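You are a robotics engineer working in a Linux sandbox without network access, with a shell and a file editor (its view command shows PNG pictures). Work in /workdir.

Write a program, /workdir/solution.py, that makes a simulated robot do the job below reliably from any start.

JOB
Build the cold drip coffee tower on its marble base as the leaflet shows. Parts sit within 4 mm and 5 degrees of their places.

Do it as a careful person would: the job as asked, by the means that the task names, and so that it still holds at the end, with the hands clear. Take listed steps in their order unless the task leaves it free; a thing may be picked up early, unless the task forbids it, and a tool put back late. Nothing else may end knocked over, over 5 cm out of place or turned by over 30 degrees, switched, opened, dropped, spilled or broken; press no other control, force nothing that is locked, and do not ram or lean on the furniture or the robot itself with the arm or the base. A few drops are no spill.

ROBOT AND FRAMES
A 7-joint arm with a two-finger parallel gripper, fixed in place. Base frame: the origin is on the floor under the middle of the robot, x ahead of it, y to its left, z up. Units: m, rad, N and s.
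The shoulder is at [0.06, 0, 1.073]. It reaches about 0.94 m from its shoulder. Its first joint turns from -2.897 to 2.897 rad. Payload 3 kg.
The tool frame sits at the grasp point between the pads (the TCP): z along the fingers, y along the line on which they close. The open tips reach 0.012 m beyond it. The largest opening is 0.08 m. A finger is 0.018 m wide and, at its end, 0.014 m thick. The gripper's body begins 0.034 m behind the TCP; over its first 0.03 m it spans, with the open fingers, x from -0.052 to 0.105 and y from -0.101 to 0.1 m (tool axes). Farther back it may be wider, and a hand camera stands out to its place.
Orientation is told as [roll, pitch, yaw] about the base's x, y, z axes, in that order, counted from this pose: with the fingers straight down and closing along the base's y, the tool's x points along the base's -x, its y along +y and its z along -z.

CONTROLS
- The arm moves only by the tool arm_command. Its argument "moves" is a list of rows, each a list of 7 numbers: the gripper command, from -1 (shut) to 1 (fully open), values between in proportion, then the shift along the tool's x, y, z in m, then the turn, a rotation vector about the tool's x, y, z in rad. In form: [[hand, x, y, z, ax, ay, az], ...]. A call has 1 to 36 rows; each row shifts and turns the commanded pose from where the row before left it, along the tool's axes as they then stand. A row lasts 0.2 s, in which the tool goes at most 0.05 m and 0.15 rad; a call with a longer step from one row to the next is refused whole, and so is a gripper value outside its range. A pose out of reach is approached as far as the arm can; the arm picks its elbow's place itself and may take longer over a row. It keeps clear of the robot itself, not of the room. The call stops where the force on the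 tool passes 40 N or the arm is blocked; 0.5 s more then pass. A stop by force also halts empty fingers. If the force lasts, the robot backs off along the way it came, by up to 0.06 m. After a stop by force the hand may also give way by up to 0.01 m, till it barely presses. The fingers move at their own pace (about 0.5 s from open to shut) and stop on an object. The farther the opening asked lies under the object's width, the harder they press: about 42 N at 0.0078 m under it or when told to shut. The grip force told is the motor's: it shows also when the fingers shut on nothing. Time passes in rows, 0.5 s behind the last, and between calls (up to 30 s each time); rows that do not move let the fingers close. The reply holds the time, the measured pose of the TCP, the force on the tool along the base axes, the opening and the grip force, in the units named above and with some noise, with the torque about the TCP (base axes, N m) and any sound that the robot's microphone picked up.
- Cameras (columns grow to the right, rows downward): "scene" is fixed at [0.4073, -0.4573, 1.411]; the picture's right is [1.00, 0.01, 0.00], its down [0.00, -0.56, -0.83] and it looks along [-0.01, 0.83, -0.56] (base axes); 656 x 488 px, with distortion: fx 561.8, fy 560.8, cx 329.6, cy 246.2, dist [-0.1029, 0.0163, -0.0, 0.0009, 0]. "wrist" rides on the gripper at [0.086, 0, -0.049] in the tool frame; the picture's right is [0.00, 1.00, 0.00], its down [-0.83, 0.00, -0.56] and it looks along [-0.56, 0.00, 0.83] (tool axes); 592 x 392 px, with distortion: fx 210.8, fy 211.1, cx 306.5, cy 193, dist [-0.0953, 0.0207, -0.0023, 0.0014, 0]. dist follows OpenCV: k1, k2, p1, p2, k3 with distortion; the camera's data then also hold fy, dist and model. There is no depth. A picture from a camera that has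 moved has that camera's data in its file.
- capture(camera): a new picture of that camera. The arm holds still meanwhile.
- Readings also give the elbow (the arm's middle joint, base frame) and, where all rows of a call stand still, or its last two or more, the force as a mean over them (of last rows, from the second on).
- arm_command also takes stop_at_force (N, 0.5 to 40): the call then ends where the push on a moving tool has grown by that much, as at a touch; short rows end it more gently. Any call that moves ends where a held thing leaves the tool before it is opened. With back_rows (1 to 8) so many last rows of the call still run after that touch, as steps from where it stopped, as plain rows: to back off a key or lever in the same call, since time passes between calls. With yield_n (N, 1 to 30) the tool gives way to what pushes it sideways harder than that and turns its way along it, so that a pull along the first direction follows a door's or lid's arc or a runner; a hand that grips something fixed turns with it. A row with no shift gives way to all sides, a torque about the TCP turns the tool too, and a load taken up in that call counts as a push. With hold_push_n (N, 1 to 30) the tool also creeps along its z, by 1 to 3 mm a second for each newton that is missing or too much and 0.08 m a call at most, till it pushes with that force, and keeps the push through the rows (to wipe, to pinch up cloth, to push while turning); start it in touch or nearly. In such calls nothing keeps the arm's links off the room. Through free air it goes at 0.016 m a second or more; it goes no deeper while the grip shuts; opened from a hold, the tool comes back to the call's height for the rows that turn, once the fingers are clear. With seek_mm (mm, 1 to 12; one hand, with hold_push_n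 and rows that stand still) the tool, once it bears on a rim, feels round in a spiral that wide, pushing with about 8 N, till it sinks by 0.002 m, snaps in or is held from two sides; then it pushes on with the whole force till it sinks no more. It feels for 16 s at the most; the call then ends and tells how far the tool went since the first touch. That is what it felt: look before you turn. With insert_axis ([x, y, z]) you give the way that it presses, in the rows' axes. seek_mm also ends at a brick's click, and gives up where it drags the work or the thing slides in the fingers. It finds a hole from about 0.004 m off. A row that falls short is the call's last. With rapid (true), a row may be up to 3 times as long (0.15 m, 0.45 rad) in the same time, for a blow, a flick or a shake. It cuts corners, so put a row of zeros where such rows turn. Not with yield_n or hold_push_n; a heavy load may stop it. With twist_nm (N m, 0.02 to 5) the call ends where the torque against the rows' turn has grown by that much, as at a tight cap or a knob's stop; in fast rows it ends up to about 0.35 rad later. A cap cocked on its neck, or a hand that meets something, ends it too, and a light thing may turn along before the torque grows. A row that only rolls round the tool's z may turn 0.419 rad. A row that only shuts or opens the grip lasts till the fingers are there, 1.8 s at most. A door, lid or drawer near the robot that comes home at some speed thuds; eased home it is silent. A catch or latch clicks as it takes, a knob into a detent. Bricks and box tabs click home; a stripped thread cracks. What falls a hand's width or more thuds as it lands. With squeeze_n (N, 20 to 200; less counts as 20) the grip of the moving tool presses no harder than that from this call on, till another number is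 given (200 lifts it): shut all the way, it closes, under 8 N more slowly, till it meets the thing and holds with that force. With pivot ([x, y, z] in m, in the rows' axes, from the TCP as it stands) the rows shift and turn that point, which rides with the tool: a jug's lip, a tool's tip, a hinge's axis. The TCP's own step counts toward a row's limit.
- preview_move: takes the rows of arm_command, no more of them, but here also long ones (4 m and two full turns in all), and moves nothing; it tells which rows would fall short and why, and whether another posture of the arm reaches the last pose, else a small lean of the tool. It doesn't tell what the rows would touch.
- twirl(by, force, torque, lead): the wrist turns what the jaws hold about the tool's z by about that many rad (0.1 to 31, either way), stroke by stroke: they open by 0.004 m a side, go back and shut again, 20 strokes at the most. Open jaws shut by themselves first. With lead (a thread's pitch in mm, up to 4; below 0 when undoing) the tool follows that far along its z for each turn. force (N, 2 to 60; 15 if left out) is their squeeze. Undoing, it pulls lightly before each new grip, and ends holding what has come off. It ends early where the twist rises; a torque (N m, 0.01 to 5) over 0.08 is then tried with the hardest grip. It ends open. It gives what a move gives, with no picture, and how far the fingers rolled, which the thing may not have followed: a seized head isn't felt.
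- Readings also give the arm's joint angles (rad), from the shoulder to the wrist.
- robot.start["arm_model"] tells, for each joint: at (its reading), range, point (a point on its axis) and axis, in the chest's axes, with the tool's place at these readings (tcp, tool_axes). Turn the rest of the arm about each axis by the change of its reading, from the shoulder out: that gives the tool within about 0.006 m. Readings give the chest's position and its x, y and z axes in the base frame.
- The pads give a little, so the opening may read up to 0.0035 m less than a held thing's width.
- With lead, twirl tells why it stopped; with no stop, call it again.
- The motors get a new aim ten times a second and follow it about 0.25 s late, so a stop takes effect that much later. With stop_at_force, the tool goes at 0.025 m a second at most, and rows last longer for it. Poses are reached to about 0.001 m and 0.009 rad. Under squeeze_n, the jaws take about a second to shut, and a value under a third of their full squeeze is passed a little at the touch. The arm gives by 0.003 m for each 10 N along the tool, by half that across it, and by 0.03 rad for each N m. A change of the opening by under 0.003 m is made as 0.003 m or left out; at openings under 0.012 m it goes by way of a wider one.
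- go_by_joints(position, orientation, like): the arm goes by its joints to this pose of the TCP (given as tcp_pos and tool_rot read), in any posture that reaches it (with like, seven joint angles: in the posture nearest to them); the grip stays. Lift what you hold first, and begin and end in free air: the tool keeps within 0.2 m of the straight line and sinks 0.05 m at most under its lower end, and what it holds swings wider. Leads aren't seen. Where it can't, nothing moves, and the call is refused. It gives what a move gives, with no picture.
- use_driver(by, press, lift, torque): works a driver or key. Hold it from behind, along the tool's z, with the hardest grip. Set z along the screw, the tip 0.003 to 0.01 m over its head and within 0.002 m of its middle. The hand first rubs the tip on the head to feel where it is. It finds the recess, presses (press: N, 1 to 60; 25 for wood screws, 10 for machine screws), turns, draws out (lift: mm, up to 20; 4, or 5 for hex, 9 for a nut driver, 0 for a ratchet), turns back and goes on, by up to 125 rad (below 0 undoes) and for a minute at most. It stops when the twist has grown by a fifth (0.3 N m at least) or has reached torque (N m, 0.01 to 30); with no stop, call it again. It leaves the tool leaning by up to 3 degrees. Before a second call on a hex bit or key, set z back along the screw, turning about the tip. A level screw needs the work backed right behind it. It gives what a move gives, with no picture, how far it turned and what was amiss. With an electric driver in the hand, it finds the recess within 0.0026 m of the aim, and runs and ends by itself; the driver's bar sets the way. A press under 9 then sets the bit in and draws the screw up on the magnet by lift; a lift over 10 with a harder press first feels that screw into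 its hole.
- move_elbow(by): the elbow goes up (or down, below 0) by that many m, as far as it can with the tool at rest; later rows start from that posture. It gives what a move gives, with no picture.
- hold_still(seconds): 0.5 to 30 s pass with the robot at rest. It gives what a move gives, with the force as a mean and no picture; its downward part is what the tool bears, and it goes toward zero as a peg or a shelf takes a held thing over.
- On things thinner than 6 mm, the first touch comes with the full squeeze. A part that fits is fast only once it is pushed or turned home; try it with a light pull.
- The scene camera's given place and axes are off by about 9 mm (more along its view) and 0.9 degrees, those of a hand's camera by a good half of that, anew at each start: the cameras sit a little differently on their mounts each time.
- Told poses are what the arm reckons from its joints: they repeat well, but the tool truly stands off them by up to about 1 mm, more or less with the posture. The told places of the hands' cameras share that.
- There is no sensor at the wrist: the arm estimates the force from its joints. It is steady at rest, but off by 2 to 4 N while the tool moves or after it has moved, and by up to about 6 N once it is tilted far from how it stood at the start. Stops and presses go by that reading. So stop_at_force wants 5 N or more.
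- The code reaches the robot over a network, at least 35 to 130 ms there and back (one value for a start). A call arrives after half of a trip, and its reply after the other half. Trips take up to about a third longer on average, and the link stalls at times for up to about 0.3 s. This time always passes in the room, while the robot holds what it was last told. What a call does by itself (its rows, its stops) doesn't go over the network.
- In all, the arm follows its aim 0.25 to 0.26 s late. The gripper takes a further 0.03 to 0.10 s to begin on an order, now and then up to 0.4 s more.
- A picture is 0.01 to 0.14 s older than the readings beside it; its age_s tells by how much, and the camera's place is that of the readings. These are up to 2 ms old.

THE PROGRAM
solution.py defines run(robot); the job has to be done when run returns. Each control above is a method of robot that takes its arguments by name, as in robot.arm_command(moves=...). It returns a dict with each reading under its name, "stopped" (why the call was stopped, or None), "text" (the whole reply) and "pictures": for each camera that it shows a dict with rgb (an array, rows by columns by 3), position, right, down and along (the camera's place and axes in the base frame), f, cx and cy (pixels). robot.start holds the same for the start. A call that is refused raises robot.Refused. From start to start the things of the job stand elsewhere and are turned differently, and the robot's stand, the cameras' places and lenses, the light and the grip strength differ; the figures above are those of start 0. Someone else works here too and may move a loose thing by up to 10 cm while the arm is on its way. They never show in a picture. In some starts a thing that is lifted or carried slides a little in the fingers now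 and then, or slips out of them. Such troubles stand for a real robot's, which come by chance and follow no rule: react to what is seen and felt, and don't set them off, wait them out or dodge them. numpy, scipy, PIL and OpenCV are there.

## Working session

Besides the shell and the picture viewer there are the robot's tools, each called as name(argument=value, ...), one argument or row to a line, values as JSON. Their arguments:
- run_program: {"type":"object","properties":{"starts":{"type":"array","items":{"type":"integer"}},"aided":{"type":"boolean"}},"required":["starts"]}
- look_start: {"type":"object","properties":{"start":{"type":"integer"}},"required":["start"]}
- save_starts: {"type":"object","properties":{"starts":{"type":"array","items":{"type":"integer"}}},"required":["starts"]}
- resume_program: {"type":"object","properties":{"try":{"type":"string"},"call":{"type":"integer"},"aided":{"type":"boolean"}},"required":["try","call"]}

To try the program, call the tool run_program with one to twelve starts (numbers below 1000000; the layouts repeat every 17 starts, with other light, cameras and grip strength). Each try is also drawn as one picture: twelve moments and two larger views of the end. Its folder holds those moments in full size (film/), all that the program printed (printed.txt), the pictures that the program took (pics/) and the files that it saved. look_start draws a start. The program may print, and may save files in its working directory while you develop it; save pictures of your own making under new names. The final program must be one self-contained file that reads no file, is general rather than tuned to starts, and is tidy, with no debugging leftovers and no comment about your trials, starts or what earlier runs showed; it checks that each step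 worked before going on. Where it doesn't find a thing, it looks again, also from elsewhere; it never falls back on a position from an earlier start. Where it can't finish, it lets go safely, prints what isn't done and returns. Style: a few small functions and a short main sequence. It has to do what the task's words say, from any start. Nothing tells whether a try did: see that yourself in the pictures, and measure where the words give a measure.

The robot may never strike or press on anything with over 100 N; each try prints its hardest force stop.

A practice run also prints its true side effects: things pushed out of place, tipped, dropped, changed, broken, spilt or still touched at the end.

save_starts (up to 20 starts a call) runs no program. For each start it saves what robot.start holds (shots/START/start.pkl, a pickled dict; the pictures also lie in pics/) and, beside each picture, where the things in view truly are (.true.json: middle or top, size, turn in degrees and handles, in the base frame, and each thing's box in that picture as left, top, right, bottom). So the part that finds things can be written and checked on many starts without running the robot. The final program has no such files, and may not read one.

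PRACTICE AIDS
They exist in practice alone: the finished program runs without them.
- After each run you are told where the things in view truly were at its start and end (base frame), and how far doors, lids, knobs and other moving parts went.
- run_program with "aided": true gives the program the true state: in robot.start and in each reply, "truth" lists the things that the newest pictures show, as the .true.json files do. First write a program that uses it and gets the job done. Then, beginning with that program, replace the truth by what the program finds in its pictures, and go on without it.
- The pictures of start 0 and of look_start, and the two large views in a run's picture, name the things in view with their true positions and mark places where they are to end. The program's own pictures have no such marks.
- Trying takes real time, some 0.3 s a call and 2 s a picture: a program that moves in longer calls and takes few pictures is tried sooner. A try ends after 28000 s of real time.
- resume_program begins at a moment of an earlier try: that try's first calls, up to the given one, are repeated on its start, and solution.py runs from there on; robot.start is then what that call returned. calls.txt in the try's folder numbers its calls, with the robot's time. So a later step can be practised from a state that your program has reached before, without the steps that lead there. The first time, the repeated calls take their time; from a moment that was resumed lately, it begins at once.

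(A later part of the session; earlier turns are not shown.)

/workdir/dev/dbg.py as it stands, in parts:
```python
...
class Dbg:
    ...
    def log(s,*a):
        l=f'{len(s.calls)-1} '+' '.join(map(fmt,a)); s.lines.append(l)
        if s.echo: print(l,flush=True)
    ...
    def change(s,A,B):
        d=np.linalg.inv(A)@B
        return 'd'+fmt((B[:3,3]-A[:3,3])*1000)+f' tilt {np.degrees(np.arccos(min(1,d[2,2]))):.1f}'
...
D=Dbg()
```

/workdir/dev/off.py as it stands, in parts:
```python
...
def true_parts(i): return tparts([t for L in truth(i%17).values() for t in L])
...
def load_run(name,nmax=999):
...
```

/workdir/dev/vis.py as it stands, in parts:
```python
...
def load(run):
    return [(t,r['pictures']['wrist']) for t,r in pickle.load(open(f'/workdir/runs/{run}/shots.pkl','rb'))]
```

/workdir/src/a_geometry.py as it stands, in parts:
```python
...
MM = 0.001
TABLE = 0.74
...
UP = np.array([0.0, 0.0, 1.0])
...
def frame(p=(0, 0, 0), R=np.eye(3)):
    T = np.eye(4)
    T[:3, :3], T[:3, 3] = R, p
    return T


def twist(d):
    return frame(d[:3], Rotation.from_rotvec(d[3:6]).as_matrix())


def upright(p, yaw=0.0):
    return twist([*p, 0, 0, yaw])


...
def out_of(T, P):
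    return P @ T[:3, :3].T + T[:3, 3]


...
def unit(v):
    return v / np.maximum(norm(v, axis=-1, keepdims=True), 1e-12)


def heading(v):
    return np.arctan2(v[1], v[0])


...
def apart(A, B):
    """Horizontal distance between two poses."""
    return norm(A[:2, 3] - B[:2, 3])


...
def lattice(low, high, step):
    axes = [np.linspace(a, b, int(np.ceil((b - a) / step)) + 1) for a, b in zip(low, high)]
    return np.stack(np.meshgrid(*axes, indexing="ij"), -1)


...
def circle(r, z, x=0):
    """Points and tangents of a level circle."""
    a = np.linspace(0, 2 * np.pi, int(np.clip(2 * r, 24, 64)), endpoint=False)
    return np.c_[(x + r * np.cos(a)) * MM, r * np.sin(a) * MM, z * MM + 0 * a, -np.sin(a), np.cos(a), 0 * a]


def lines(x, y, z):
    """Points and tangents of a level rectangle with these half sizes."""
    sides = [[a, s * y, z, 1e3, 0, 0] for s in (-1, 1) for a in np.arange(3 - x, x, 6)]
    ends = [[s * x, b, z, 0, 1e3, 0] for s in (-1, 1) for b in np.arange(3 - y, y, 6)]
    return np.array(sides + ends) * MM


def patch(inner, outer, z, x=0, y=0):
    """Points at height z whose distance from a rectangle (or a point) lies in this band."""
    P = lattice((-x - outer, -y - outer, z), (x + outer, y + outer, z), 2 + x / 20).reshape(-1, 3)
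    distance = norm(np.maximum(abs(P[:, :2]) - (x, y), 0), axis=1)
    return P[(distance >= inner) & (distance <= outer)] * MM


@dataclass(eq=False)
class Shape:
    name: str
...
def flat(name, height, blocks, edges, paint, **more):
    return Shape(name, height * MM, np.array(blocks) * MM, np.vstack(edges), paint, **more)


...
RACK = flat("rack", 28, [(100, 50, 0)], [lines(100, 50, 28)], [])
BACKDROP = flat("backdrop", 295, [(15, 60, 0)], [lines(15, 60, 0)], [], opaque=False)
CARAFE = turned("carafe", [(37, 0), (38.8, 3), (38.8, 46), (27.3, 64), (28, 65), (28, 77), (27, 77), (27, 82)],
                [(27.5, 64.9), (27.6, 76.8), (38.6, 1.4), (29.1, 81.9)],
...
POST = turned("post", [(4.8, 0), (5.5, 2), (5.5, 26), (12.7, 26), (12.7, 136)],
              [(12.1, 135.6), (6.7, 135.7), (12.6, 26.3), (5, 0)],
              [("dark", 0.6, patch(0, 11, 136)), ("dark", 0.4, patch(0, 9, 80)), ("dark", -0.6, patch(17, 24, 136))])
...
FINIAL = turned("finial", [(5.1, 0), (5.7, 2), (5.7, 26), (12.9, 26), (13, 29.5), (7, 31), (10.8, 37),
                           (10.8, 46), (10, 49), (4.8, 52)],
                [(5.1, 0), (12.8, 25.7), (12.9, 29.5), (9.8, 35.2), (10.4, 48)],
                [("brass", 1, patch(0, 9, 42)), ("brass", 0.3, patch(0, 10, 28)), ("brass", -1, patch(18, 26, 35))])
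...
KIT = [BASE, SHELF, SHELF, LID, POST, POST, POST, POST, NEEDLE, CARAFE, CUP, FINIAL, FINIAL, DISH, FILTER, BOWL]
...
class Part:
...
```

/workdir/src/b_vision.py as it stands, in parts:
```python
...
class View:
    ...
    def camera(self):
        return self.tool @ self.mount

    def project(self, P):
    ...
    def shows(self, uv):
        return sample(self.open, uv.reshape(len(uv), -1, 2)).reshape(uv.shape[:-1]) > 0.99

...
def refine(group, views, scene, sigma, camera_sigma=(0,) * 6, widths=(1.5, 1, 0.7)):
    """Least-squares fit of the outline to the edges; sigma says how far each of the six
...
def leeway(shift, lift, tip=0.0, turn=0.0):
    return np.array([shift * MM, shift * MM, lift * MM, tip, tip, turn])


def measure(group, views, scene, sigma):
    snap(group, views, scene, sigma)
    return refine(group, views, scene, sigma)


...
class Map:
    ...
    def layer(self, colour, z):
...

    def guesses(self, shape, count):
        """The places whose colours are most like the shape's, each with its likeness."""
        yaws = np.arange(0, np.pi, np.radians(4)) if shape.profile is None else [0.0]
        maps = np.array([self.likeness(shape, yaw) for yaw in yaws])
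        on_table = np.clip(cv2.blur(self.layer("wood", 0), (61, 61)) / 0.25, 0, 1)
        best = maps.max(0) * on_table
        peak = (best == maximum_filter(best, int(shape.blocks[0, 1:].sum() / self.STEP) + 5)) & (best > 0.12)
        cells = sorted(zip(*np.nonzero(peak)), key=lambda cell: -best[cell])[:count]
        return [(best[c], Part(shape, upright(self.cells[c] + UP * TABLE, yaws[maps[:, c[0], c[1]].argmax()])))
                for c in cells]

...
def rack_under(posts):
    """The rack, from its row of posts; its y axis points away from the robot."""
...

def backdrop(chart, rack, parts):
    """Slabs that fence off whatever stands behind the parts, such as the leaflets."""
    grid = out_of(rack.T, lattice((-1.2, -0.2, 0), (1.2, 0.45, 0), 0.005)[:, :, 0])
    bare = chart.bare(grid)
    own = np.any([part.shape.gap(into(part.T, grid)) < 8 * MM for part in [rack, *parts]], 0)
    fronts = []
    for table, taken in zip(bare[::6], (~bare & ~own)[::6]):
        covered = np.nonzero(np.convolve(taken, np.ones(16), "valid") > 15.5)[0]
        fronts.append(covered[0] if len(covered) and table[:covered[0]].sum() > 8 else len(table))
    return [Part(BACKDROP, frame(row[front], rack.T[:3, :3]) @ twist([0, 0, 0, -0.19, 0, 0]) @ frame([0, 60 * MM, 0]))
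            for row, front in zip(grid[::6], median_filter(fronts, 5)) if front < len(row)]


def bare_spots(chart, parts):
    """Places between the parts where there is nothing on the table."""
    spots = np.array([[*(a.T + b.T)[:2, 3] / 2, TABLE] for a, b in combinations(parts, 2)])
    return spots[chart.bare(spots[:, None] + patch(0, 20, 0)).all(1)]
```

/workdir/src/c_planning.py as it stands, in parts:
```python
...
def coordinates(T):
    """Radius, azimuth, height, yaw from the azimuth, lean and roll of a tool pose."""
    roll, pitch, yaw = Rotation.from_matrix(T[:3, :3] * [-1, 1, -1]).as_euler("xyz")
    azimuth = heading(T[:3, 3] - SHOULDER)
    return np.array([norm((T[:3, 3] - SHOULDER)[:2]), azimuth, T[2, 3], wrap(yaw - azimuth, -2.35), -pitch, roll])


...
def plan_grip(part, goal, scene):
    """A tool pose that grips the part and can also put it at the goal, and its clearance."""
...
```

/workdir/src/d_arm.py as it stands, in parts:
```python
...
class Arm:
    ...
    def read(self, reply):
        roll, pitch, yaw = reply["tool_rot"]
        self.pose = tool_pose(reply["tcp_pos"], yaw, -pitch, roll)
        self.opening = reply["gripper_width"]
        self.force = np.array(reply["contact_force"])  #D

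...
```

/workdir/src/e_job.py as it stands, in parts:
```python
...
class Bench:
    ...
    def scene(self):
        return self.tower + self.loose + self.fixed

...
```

View /workdir/tmp/a.png

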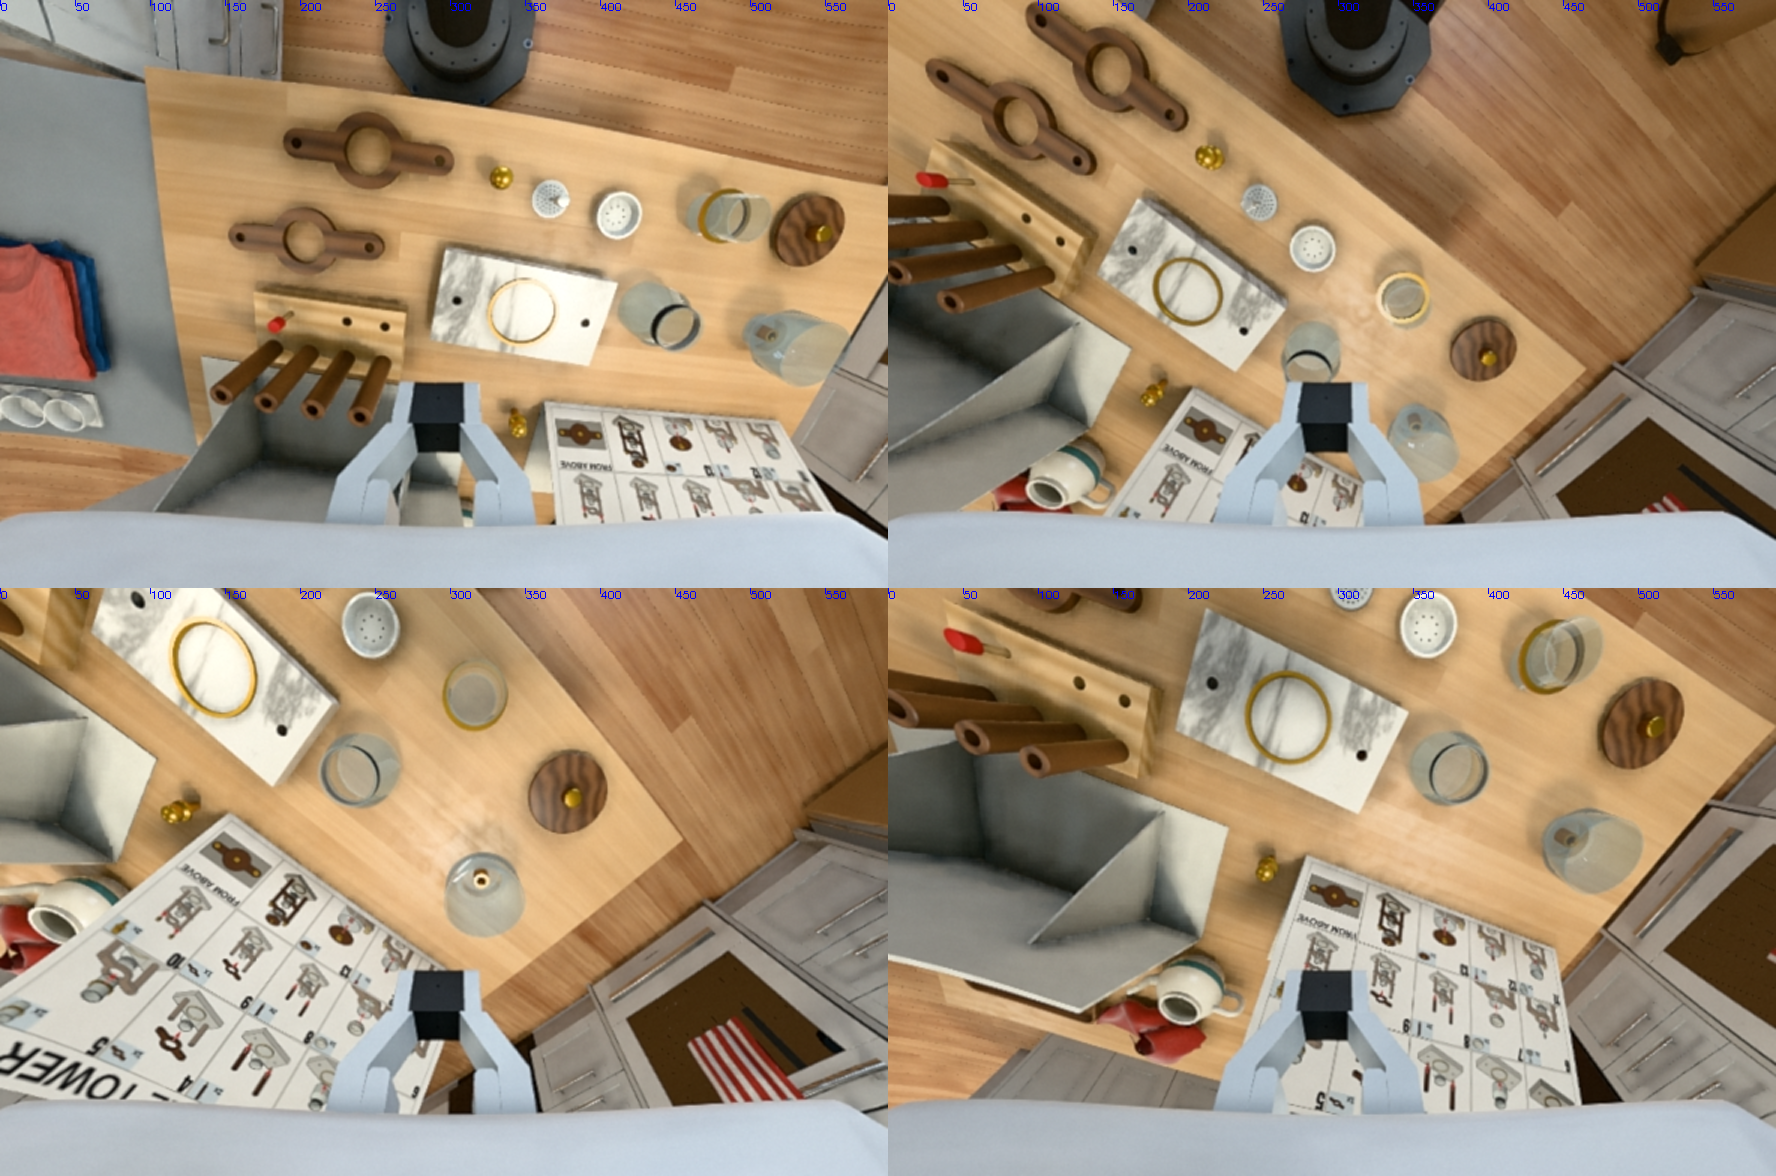

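```bash
cd /workdir/dev; cat > g2.py <<'E'
from off import *
job,V,C=load_run('017_start39',15); L=list(V.values())
def ray(v,u):
    l=v.lens; K=np.array([[l['f'],0,l['cx']],[0,l['fy'],l['cy']],[0,0,1]]); x=cv2.undistortPointsIter(np.array([[u]],float),K,np.array(l['dist']),None,None,(3,50,1e-8))[0,0]
    return v.camera[:3,3],v.camera[:3,:3]@np.r_[x,1]
def hit(v,u,n,p): o,d=ray(v,u); return o+d*((p-o)@n)/(d@n)
v=L[6]; z=np.array([0,0,.742])
P={k:hit(v,u,UP,z) for k,u in dict(fl=(279.3,178.7),fr=(443.3,239.3),c2front=(226,160),c2back=(208,231.3),fin=(183.3,149.3)).items()}
for k in P: print(k,P[k])
e=unit(P['fr']-P['fl']); print(e)
print('top2',hit(v,(128,281.3),e,P['c2back']),'apex',hit(v,(94.7,236),e,P['fin']))
print('leaflet edge',hit(v,((1248-888)/1.5,(1040-588)/1.5),e,P['fl']),hit(v,((1582-888)/1.5,(1100-588)/1.5),e,P['fr']), hit(L[5],(0,(1022-588)/1.5),e,P['fl']))
S,spots=pickle.load(open(job.dir+'/scene.pkl','rb'))
for n,T in S:
    if n in('finial','rack') or n=='backdrop' and abs(T[1,3]-P['fl'][1])<.15: print(n,(T@[0,-.06*(n=='backdrop'),0,1])[:3])
E
python3 g2.py
```

```text
fl [0.7576 0.238  0.742 ]
fr [0.7557 0.6562 0.742 ]
c2front [0.7602 0.1286 0.742 ]
c2back [0.9448 0.1268 0.742 ]
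fin [0.7708 0.0444 0.742 ]
[-0.0045  1.      0.    ]
top2 [0.8069 0.1262 0.9994] apex [0.829  0.0447 0.9443]
leaflet edge [0.8301 0.2383 0.9688] [0.8586 0.6566 0.9304] [0.9435 0.2388 0.9569]
finial [0.4519 0.1112 0.7402]
finial [0.7791 0.1946 0.7403]
rack [ 0.6795 -0.0806  0.74  ]
backdrop [0.7589 0.3696 0.74  ]
backdrop [0.7589 0.3396 0.74  ]
backdrop [0.7589 0.3096 0.74  ]
backdrop [0.759  0.2796 0.74  ]
backdrop [0.759  0.2496 0.74  ]
backdrop [0.7791 0.2196 0.74  ]
backdrop [0.9591 0.1898 0.74  ]
backdrop [0.9592 0.1598 0.74  ]
backdrop [0.9592 0.1298 0.74  ]
backdrop [0.7642 0.0996 0.74  ]
```

```bash
cd /workdir/dev; cat > g3.py <<'E'
from off import *
SH={s.name:s for s in KIT+[RACK,BACKDROP]}
S,spots=pickle.load(open('../runs/017_start39/scene.pkl','rb'))
P=[Part(SH[n],T) for n,T in S]
f=[p for p in P if p.shape is FINIAL and p.T[0,3]>.7][0]
P=[p for p in P if not(p.shape is BACKDROP and abs(p.T[1,3]-.2196)<.005)]
goal=upright([.53,.46,TABLE])
def show(t,P):
    T,room=plan_grip(f,goal,P); print(t,room*1000,T is not None and coordinates(T))
show('no false slab',P)
show('no slabs',[p for p in P if p.shape is not BACKDROP])
Q=[Part(BACKDROP,p.T@frame([0,-.06,0])@twist([0,0,0,-.33,0,0])@frame([0,.06,0])) if p.shape is BACKDROP and p.T[1,3]>.2 else p for p in P]
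show('true lean',Q)
E
python3 g3.py
```

```text
no false slab -1000.0 False
no slabs 13.67875317637729 [ 0.745   0.2643  0.7864  0.0977  0.3    -0.    ]
true lean 1.7003975732360135 [ 0.745   0.2643  0.7872  2.8903 -0.6     0.    ]
```

```bash
cd /workdir; python3 - <<'E'
def edit(p,pairs):
    s=open(p).read()
    for a,b in pairs:
        assert s.count(a)==1,(s.count(a),a)
        s=s.replace(a,b)
    open(p,'w').write(s)
edit('src/a_geometry.py',[('''BACKDROP = flat("backdrop", 295, [(15, 60, 0)], [lines(15, 60, 0)], [], opaque=False)
''','''PLATE = flat("card's foot", 2, [(210, 92, 0)], [lines(210, 92, 2)],
             [("pale", 0.3, patch(0, 5, 0, 190, 70)), ("wood", -1, patch(0, 5, 0, 200, 82)),
              ("wood", 1, patch(3, 14, 0, 210, 92))])
BOARD = flat("card", 297, [(210, 2, 0)], [lines(210, 148, 0)[:, [0, 2, 1, 3, 5, 4]] + [0, 0, 0.148, 0, 0, 0]], [])
PROPS = flat("card's props", 218, [(128, 30, 0)], [np.zeros((0, 6))], [], opaque=False)
''')])
s=open('src/b_vision.py').read()
a=s.index('def backdrop('); b=s.index('def bare_spots')
s=s[:a]+'''def card(T):
    """A leaflet's stand: a board that leans back over its foot plate, on two props."""
    return [Part(PLATE, T), Part(BOARD, T @ twist([0, -0.092, 0.002, -0.52, 0, 0])),
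            Part(PROPS, T @ twist([0, 0.054, -0.008, 0.28, 0, 0]))]


def find_cards(chart, parts):
    """The leaflets' stands, each facing the way that fits the pictures best."""
    found = []
    for likeness, plate in chart.guesses(PLATE, 5):
        ways = [card(plate.T @ upright((0, 0, 0), turn)) for turn in (0, np.pi)]
        supports = [np.nan_to_num(measure(way, chart.views, parts, leeway(8, 1, turn=0.02))) for way in ways]
        D.log("card", likeness, np.array(supports), *[np.r_[w[0].T[:2, 3] * 1000, np.degrees(heading(w[0].T[:, 0]))] for w in ways])  #D
        if max(supports) > 0.15:
            found += ways[np.argmax(supports)]
    return found


'''+s[b:]
open('src/b_vision.py','w').write(s)
edit('src/b_vision.py',[('''cv2.blur(self.layer("wood", 0), (61, 61)) / 0.25''','''cv2.blur(self.layer("wood", 0), (121 if shape is PLATE else 61,) * 2) / 0.25''')])
E
cd dev; cat > g4.py <<'E'
from off import *
D.echo=True
names=sys.argv[1].split(',') if sys.argv[1]!='all' else [f'017_start{i}' for i in range(34,46)]+['015_start13','015_start14','016_start1','016_start2','016_start3','016_start4']
for n in names:
    job,V,C=load_run(n,15); L=list(V.values()); sv=L[:9]; print(n)
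    chart=job.chart(sv); t0=time.process_time(); F=find_cards(chart,[]); print('  t',round(time.process_time()-t0))
ims=[]
for v in [sv[i] for i in (1,2,5,6,7,8)]:
    im=np.ascontiguousarray(v.raw[...,::-1])
    for p in F:
        if len(p.shape.edges):
            uv=v.project(out_of(p.T,p.shape.edges[:,:3]))
            for q in uv[v.shows(uv)]: cv2.circle(im,(int(q[0]*16),int(q[1]*16)),12,(255,0,255) if p.shape is BOARD else (0,0,255),-1,cv2.LINE_AA,4)
    ims.append(im)
cv2.imwrite('../tmp/a.png',np.vstack([np.hstack(ims[:3]),np.hstack(ims[3:])]))
E
export OMP_NUM_THREADS=1; timeout 300 python3 g4.py 017_start34,017_start40,017_start39
```

```text
017_start34Traceback (most recent call last):
  File "/workdir/dev/g4.py", line 6, in <module>
    chart=job.chart(sv); t0=time.process_time(); F=find_cards(chart,[]); print('  t',round(time.process_time()-t0))
                                                   ~~~~~~~~~~^^^^^^^^^^
  File "/workdir/src/b_vision.py", line 272, in find_cards
    supports = [np.nan_to_num(measure(way, chart.views, parts, leeway(8, 1, turn=0.02))) for way in ways]
                              ~~~~~~~^^^^^^^^^^^^^^^^^^^^^^^^^^^^^^^^^^^^^^^^^^^^^^^^^^
  File "/workdir/src/b_vision.py", line 169, in measure
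    snap(group, views, scene, sigma)
    ~~~~^^^^^^^^^^^^^^^^^^^^^^^^^^^^
  File "/workdir/src/b_vision.py", line 128, in snap
    J = scan_all(group, views, scene, 1)[2][:, :6]
        ~~~~~~~~^^^^^^^^^^^^^^^^^^^^^^^^
  File "/workdir/src/b_vision.py", line 101, in scan_all
    scans = [scan(part, view.tool if part.held else group[0].T, view, scene, offsets)
             ~~~~^^^^^^^^^^^^^^^^^^^^^^^^^^^^^^^^^^^^^^^^^^^^^^^^^^^^^^^^^^^^^^^^^^^^
  File "/workdir/src/b_vision.py", line 81, in scan
    seen = view.shows(uv)
  File "/workdir/src/b_vision.py", line 38, in shows
    return sample(self.open, uv.reshape(len(uv), -1, 2)).reshape(uv.shape[:-1]) > 0.99
                             ~~~~~~~~~~^^^^^^^^^^^^^^^^
ValueError: cannot reshape array of size 0 into shape (0,newaxis,2)
```

View /workdir/tmp/a.png

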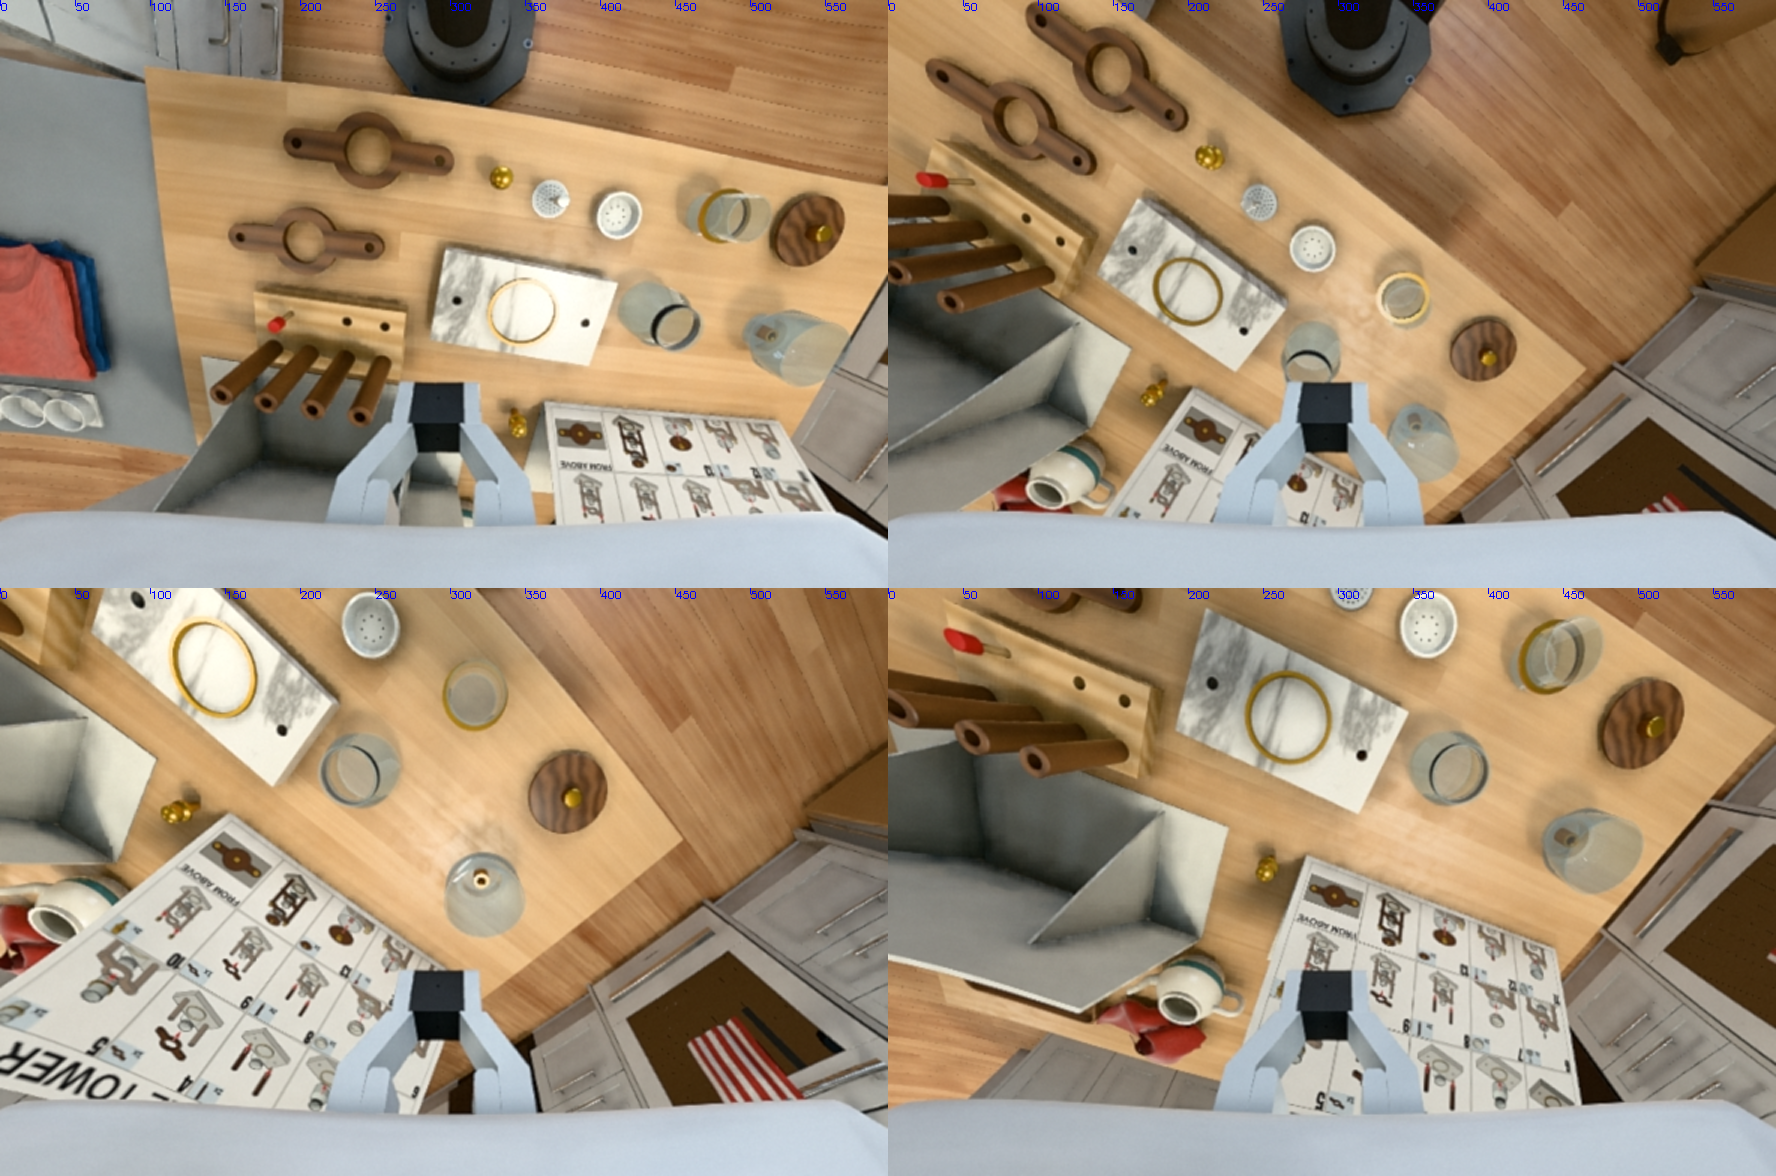

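```bash
cd /workdir; python3 - <<'E'
p='src/b_vision.py'; s=open(p).read()
s=s.replace("measure(way, chart.views, parts","measure(way[:2], chart.views, parts").replace("found += ways[np.argmax(supports)]","found += card(ways[np.argmax(supports)][0].T)")
open(p,'w').write(s)
E
cd dev; export OMP_NUM_THREADS=1; timeout 300 python3 g4.py 017_start34,017_start40,017_start39
```

```text
017_start34
-1 card 0.39 [0.10 0.09] [404.5 526.1 101.5] [404.1 525.5 -79.1]
-1 card 0.364 [0.13 0.12] [585.6 785.0 29.6] [587.9 786.8 -150.7]
-1 card 0.349 [0.09 0.09] [425.0 345.1 76.8] [425.0 344.8 -103.5]
-1 card 0.323 [0.12 0.11] [434.1 851.7 111.5] [439.3 839.5 -68.0]
-1 card 0.322 [0.09 0.08] [812.5 455.3 118.2] [813.5 453.1 -62.0]
  t 2
017_start40
-1 card 0.638 [0.33 0.34] [650.6 -422.9 -0.19] [651.5 -422.9 179.8]
-1 card 0.47 [0.11 0.11] [686.4 271.6 80.0] [685.8 270.0 -100.0]
-1 card 0.421 [0.25 0.26] [900.7 385.5 87.9] [900.6 376.9 -92.2]
-1 card 0.398 [0.10 0.10] [620.2 107.2 71.5] [623.2 111.1 -108.8]
-1 card 0.386 [0.09 0.09] [852.2 -75.8 78.8] [850.0 -78.5 -100.0]
  t 2
017_start39
-1 card 0.679 [0.36 0.38] [603.4 -420.7 -0.11] [603.5 -420.6 179.9]
-1 card 0.52 [0.27 0.28] [847.3 376.9 89.8] [847.4 393.3 -90.2]
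-1 card 0.455 [0.12 0.12] [646.2 248.5 83.8] [645.8 247.9 -96.2]
-1 card 0.359 [0.10 0.11] [777.4 -78.3 85.5] [776.6 -78.5 -93.8]
-1 card 0.315 [0.07 0.07] [700.6 201.2 37.3] [711.2 205.3 -144.7]
  t 2
```

```bash
cd /workdir; python3 - <<'E'
def edit(p,pairs):
    s=open(p).read()
    for a,b in pairs:
        assert s.count(a)==1,(s.count(a),a)
        s=s.replace(a,b)
    open(p,'w').write(s)
edit('src/a_geometry.py',[('''             [("pale", 0.3, patch(0, 5, 0, 190, 70)), ("wood", -1, patch(0, 5, 0, 200, 82)),
              ("wood", 1, patch(3, 14, 0, 210, 92))])''','''             [("pale", 0.3, strip(0, 200, -85, -30)), ("wood", -1, strip(0, 208, -90, -60)),
              ("wood", 0.5, strip(0, 208, -116, -96)), ("wood", 0.4, strip(214, 230, -90, -30)),
              ("wood", -0.4, strip(190, 206, -90, -30))])'''),
('''@dataclass(eq=False)
class Shape:''','''def strip(left, right, front, back):
    """Points on the table within these bounds, and their mirror images."""
    P = lattice((left, front, 0), (right, back, 0), 3).reshape(-1, 3) * MM
    return np.r_[P, P * [-1, 1, 1]]


@dataclass(eq=False)
class Shape:''')])
edit('src/b_vision.py',[('''(121 if shape is PLATE else 61,) * 2) / 0.25, 0, 1)''','''(61, 61)) / 0.25, 0, 1) if shape in KIT else 1'''),
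('''    def guesses(self, shape, count):''','''    def guesses(self, shape, count, yaws=np.arange(0, np.pi, 0.07)):'''),
('''        yaws = np.arange(0, np.pi, np.radians(4)) if shape.profile is None else [0.0]
''','''        yaws = yaws if shape.profile is None else [0.0]
'''),
("def find_cards(chart, parts):","def find_cards(chart, rack, parts):"),
("chart.guesses(PLATE, 5):","chart.guesses(PLATE, 4, heading(rack.T[:, 0]) + np.arange(-0.2, 0.2, 0.015)):")])
edit('dev/g4.py',[("F=find_cards(chart,[])","TP=true_parts(int(n.split('start')[1])); rack=rack_under([p for p in TP if p.shape is POST]); F=find_cards(chart,rack,[p for p in TP if p.shape in KIT])")])
E
cd dev; export OMP_NUM_THREADS=1; timeout 300 python3 g4.py 017_start34,017_start40,017_start39
```

```text
017_start34
-1 card 0.552 [0.41 0.34] [476.0 877.6 -45.2] [476.3 878.0 134.9]
-1 card 0.534 [0.42 0.41] [869.5 473.2 -45.1] [869.4 473.3 134.9]
-1 card 0.356 [0.09 0.08] [927.7 -117.0 -49.4] [954.8 -96.1 127.8]
-1 card 0.33 [0.07 0.08] [580.4 -189.9 -41.5] [582.3 -186.4 137.8]
  t 2
017_start40
-1 card 0.542 [0.46 0.36] [902.8 462.9 -92.1] [903.7 463.5 88.0]
-1 card 0.542 [0.42 0.39] [900.1 -82.4 -90.1] [909.4 -82.5 89.7]
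-1 card 0.402 [0.15 0.12] [675.0 96.6 -90.2] [673.5 98.7 90.8]
-1 card 0.314 [0.12 0.11] [1016.1 467.4 -84.1] [1015.9 466.9 95.8]
  t 3
017_start39
-1 card 0.625 [0.40 0.37] [849.6 -80.8 -90.1] [858.0 -80.7 89.8]
-1 card 0.597 [0.44 0.36] [847.3 445.5 -90.2] [847.4 445.4 89.8]
-1 card 0.591 [0.28 0.28] [847.4 392.8 -90.2] [847.2 389.5 89.8]
-1 card 0.451 [0.15 0.15] [652.3 250.0 -94.0] [651.5 249.9 85.7]
  t 3
```

View /workdir/tmp/a.png

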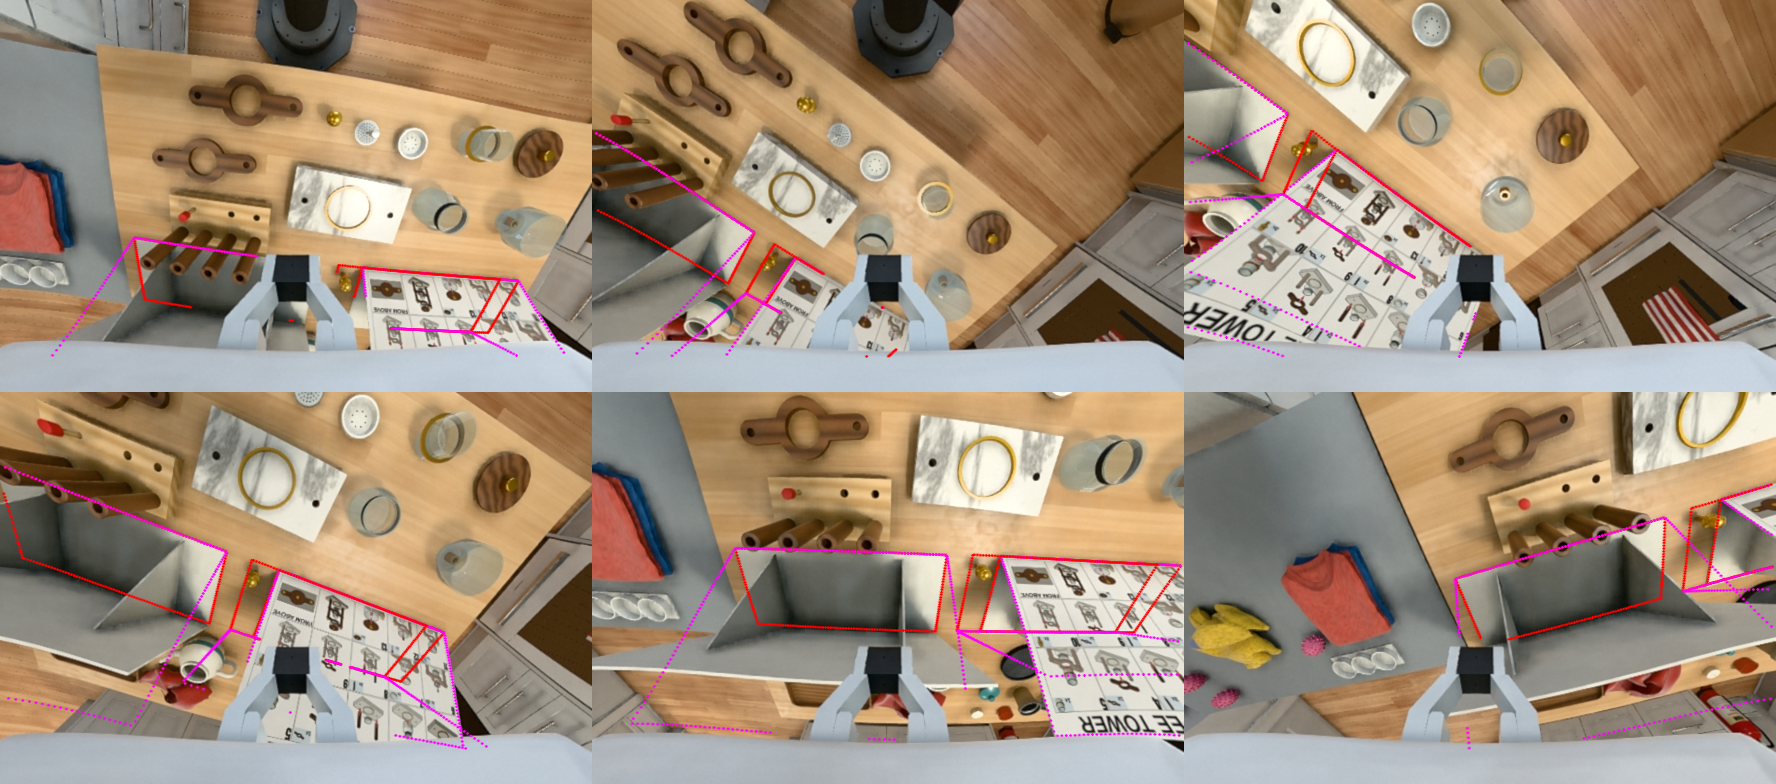

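```bash
cd /workdir; python3 - <<'E'
s=open('src/a_geometry.py').read()
a=s.index('BOARD = flat'); b=s.index('PROPS = flat')
s=s[:a]+'''BOARD = flat("card", 297, [(210, 2, 0)], [[e for e in lines(210, 297, 0)[:, [0, 2, 1, 3, 5, 4]] if e[2] > 0]], [])
'''+s[b:]
open('src/a_geometry.py','w').write(s)
s=open('src/b_vision.py').read()
a=s.index('def find_cards('); b=s.index('def bare_spots')
s=s[:a]+'''def find_cards(chart, rack, parts):
    """The leaflets' stands, each facing the way that fits the pictures best."""
    plates = [plate for _, plate in chart.guesses(PLATE, 5, heading(rack.T[:, 0]) + np.arange(-0.2, 0.2, 0.015))]
    support = {plate: measure([plate], chart.views, parts, leeway(8, 1, turn=0.02)) for plate in plates}
    found = []
    for plate in sorted([plate for plate in plates if support[plate] > 0.2], key=support.get, reverse=True):
        if all(apart(plate.T, other.T) > 0.3 for other in found):
            ways = [card(plate.T @ upright((0, 0, 0), turn)) for turn in (0, np.pi)]
            fits = [refine(way[1:2], chart.views, parts, leeway(2, 2), widths=(4, 3, 2, 1, 0.7)) for way in ways]
            found += ways[np.argmax(fits)]
            D.log("card", support[plate], np.array(fits), np.r_[found[-3].T[:2, 3] * 1000, np.degrees(heading(found[-3].T[:, 0]))], D.change(card(found[-3].T)[1].T, found[-2].T), np.array(sorted(support.values())))  #D
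    return found


'''+s[b:]
open('src/b_vision.py','w').write(s)
E
cd dev; export OMP_NUM_THREADS=1; timeout 500 python3 g4.py all | grep -v '^  t'
```

```text
017_start34
-1 card 0.463 [0.06 0.49] [869.5 473.2 134.9] d[2.65 5.62 1.66] tilt 0.0 [0.08 0.14 0.17 0.37 0.46]
-1 card 0.373 [0.74 0.11] [476.2 877.6 -45.1] d[-0.84 -0.80 0.66] tilt 0.0 [0.08 0.14 0.17 0.37 0.46]
017_start35
-1 card 0.446 [0.13 0.70] [728.6 473.1 134.9] d[1.12 2.14 3.67] tilt 0.0 [0.10 0.11 0.16 0.38 0.45]
-1 card 0.383 [0.64 0.09] [346.0 853.4 -45.0] d[-0.84 -0.14 0.40] tilt 0.0 [0.10 0.11 0.16 0.38 0.45]
017_start36
-1 card 0.491 [0.18 0.63] [798.7 -130.3 90.0] d[4.92 5.12 1.41] tilt 0.0 [0.13 0.16 0.29 0.42 0.49]
-1 card 0.416 [0.78 0.12] [797.5 424.3 -88.9] d[2.24 1.17 3.12] tilt 0.0 [0.13 0.16 0.29 0.42 0.49]
017_start37
-1 card 0.421 [0.12 0.55] [692.5 437.4 135.0] d[-0.28 5.82 2.67] tilt 0.0 [0.08 0.09 0.12 0.38 0.42]
-1 card 0.383 [0.67 0.18] [295.8 827.4 -45.1] d[1.22 1.70 3.63] tilt 0.0 [0.08 0.09 0.12 0.38 0.42]
017_start38
-1 card 0.433 [0.14 0.58] [799.7 -180.5 89.9] d[2.56 3.89 4.38] tilt 0.0 [0.08 0.10 0.12 0.41 0.43]
-1 card 0.411 [0.62 0.11] [807.2 376.5 -89.6] d[-1.06 0.42 -0.77] tilt 0.0 [0.08 0.10 0.12 0.41 0.43]
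017_start39
-1 card 0.441 [0.10 0.69] [849.6 -80.8 89.9] d[4.40 2.80 2.37] tilt 0.0 [0.11 0.17 0.32 0.40 0.44]
-1 card 0.403 [0.65 0.15] [847.4 445.3 -90.2] d[-2.25 0.25 -1.77] tilt 0.0 [0.11 0.17 0.32 0.40 0.44]
017_start40
-1 card 0.476 [0.06 0.61] [900.1 -82.5 89.9] d[3.36 2.13 2.82] tilt 0.0 [0.10 0.11 0.13 0.40 0.48]
-1 card 0.402 [0.79 0.18] [903.1 462.9 -92.0] d[-0.76 -0.03 0.43] tilt 0.0 [0.10 0.11 0.13 0.40 0.48]
017_start41
-1 card 0.471 [0.10 0.65] [622.1 508.2 135.0] d[1.22 5.42 1.81] tilt 0.0 [0.11 0.18 0.22 0.41 0.47]
-1 card 0.406 [0.74 0.18] [237.6 876.7 -45.6] d[-0.94 1.56 -0.24] tilt 0.0 [0.11 0.18 0.22 0.41 0.47]
-1 card 0.222 [0.04 0.04] [803.4 42.7 134.9] d[-0.56 0.00 -0.16] tilt 0.0 [0.11 0.18 0.22 0.41 0.47]
017_start42
-1 card 0.442 [0.09 0.57] [763.4 509.9 135.0] d[-0.02 5.75 3.01] tilt 0.0 [0.09 0.13 0.22 0.43 0.44]
-1 card 0.427 [0.70 0.09] [367.9 892.4 -45.0] d[-0.52 0.59 -0.03] tilt 0.0 [0.09 0.13 0.22 0.43 0.44]
-1 card 0.219 [0.04 0.08] [827.8 -75.3 134.9] d[-2.27 1.51 -0.90] tilt 0.0 [0.09 0.13 0.22 0.43 0.44]
017_start43
-1 card 0.447 [0.10 0.62] [728.1 473.1 134.9] d[0.08 2.72 4.06] tilt 0.0 [0.09 0.11 0.26 0.40 0.45]
-1 card 0.4 [0.75 0.09] [362.9 829.8 -44.0] d[-0.43 0.21 0.08] tilt 0.0 [0.09 0.11 0.26 0.40 0.45]
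017_start44
-1 card 0.463 [0.12 0.76] [763.2 367.4 135.0] d[2.90 2.97 1.96] tilt 0.0 [0.08 0.10 0.15 0.35 0.46]
-1 card 0.353 [0.79 0.11] [383.5 757.8 -45.2] d[0.40 1.43 3.12] tilt 0.0 [0.08 0.10 0.15 0.35 0.46]
017_start45
-1 card 0.452 [0.75 0.14] [273.8 852.9 -44.9] d[-0.74 0.98 -0.10] tilt 0.0 [0.11 0.14 0.24 0.45 0.45]
-1 card 0.446 [0.17 0.71] [656.9 474.1 135.0] d[1.15 2.29 3.63] tilt 0.0 [0.11 0.14 0.24 0.45 0.45]
015_start13
-1 card 0.47 [0.06 0.59] [833.3 509.7 135.0] d[0.22 3.92 3.08] tilt 0.0 [0.08 0.10 0.16 0.40 0.47]
-1 card 0.396 [0.69 0.05] [450.0 890.2 -45.0] d[-0.66 -1.02 0.68] tilt 0.0 [0.08 0.10 0.16 0.40 0.47]
015_start14
-1 card 0.401 [0.16 0.63] [693.1 508.9 134.9] d[2.40 5.11 1.84] tilt 0.0 [0.10 0.14 0.17 0.39 0.40]
-1 card 0.389 [0.69 0.22] [310.1 888.6 -45.0] d[-0.64 -0.12 0.31] tilt 0.0 [0.10 0.14 0.17 0.39 0.40]
016_start1
-1 card 0.427 [0.11 0.57] [728.5 473.0 135.0] d[1.57 5.70 1.62] tilt 0.0 [0.07 0.09 0.10 0.36 0.43]
-1 card 0.355 [0.68 0.15] [346.2 852.0 -45.0] d[-2.05 -0.40 -2.95] tilt 0.0 [0.07 0.09 0.10 0.36 0.43]
016_start2
-1 card 0.508 [0.17 0.53] [799.2 -130.4 89.9] d[3.42 3.45 2.50] tilt 0.0 [0.12 0.17 0.31 0.45 0.51]
-1 card 0.445 [0.74 0.15] [798.6 424.8 -89.0] d[-1.63 0.79 -2.30] tilt 0.0 [0.12 0.17 0.31 0.45 0.51]
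016_start3
-1 card 0.43 [0.07 0.62] [692.3 438.5 135.0] d[2.30 2.22 3.04] tilt 0.0 [0.06 0.06 0.10 0.36 0.43]
-1 card 0.362 [0.65 0.14] [294.8 827.9 -44.9] d[-1.36 -1.03 -1.44] tilt 0.0 [0.06 0.06 0.10 0.36 0.43]
016_start4
-1 card 0.455 [0.10 0.73] [799.4 -179.6 90.0] d[2.99 0.11 3.33] tilt 0.0 [0.10 0.11 0.16 0.37 0.45]
-1 card 0.373 [0.78 0.15] [805.9 376.7 -89.5] d[-2.00 0.32 -0.99] tilt 0.0 [0.10 0.11 0.16 0.37 0.45]
```

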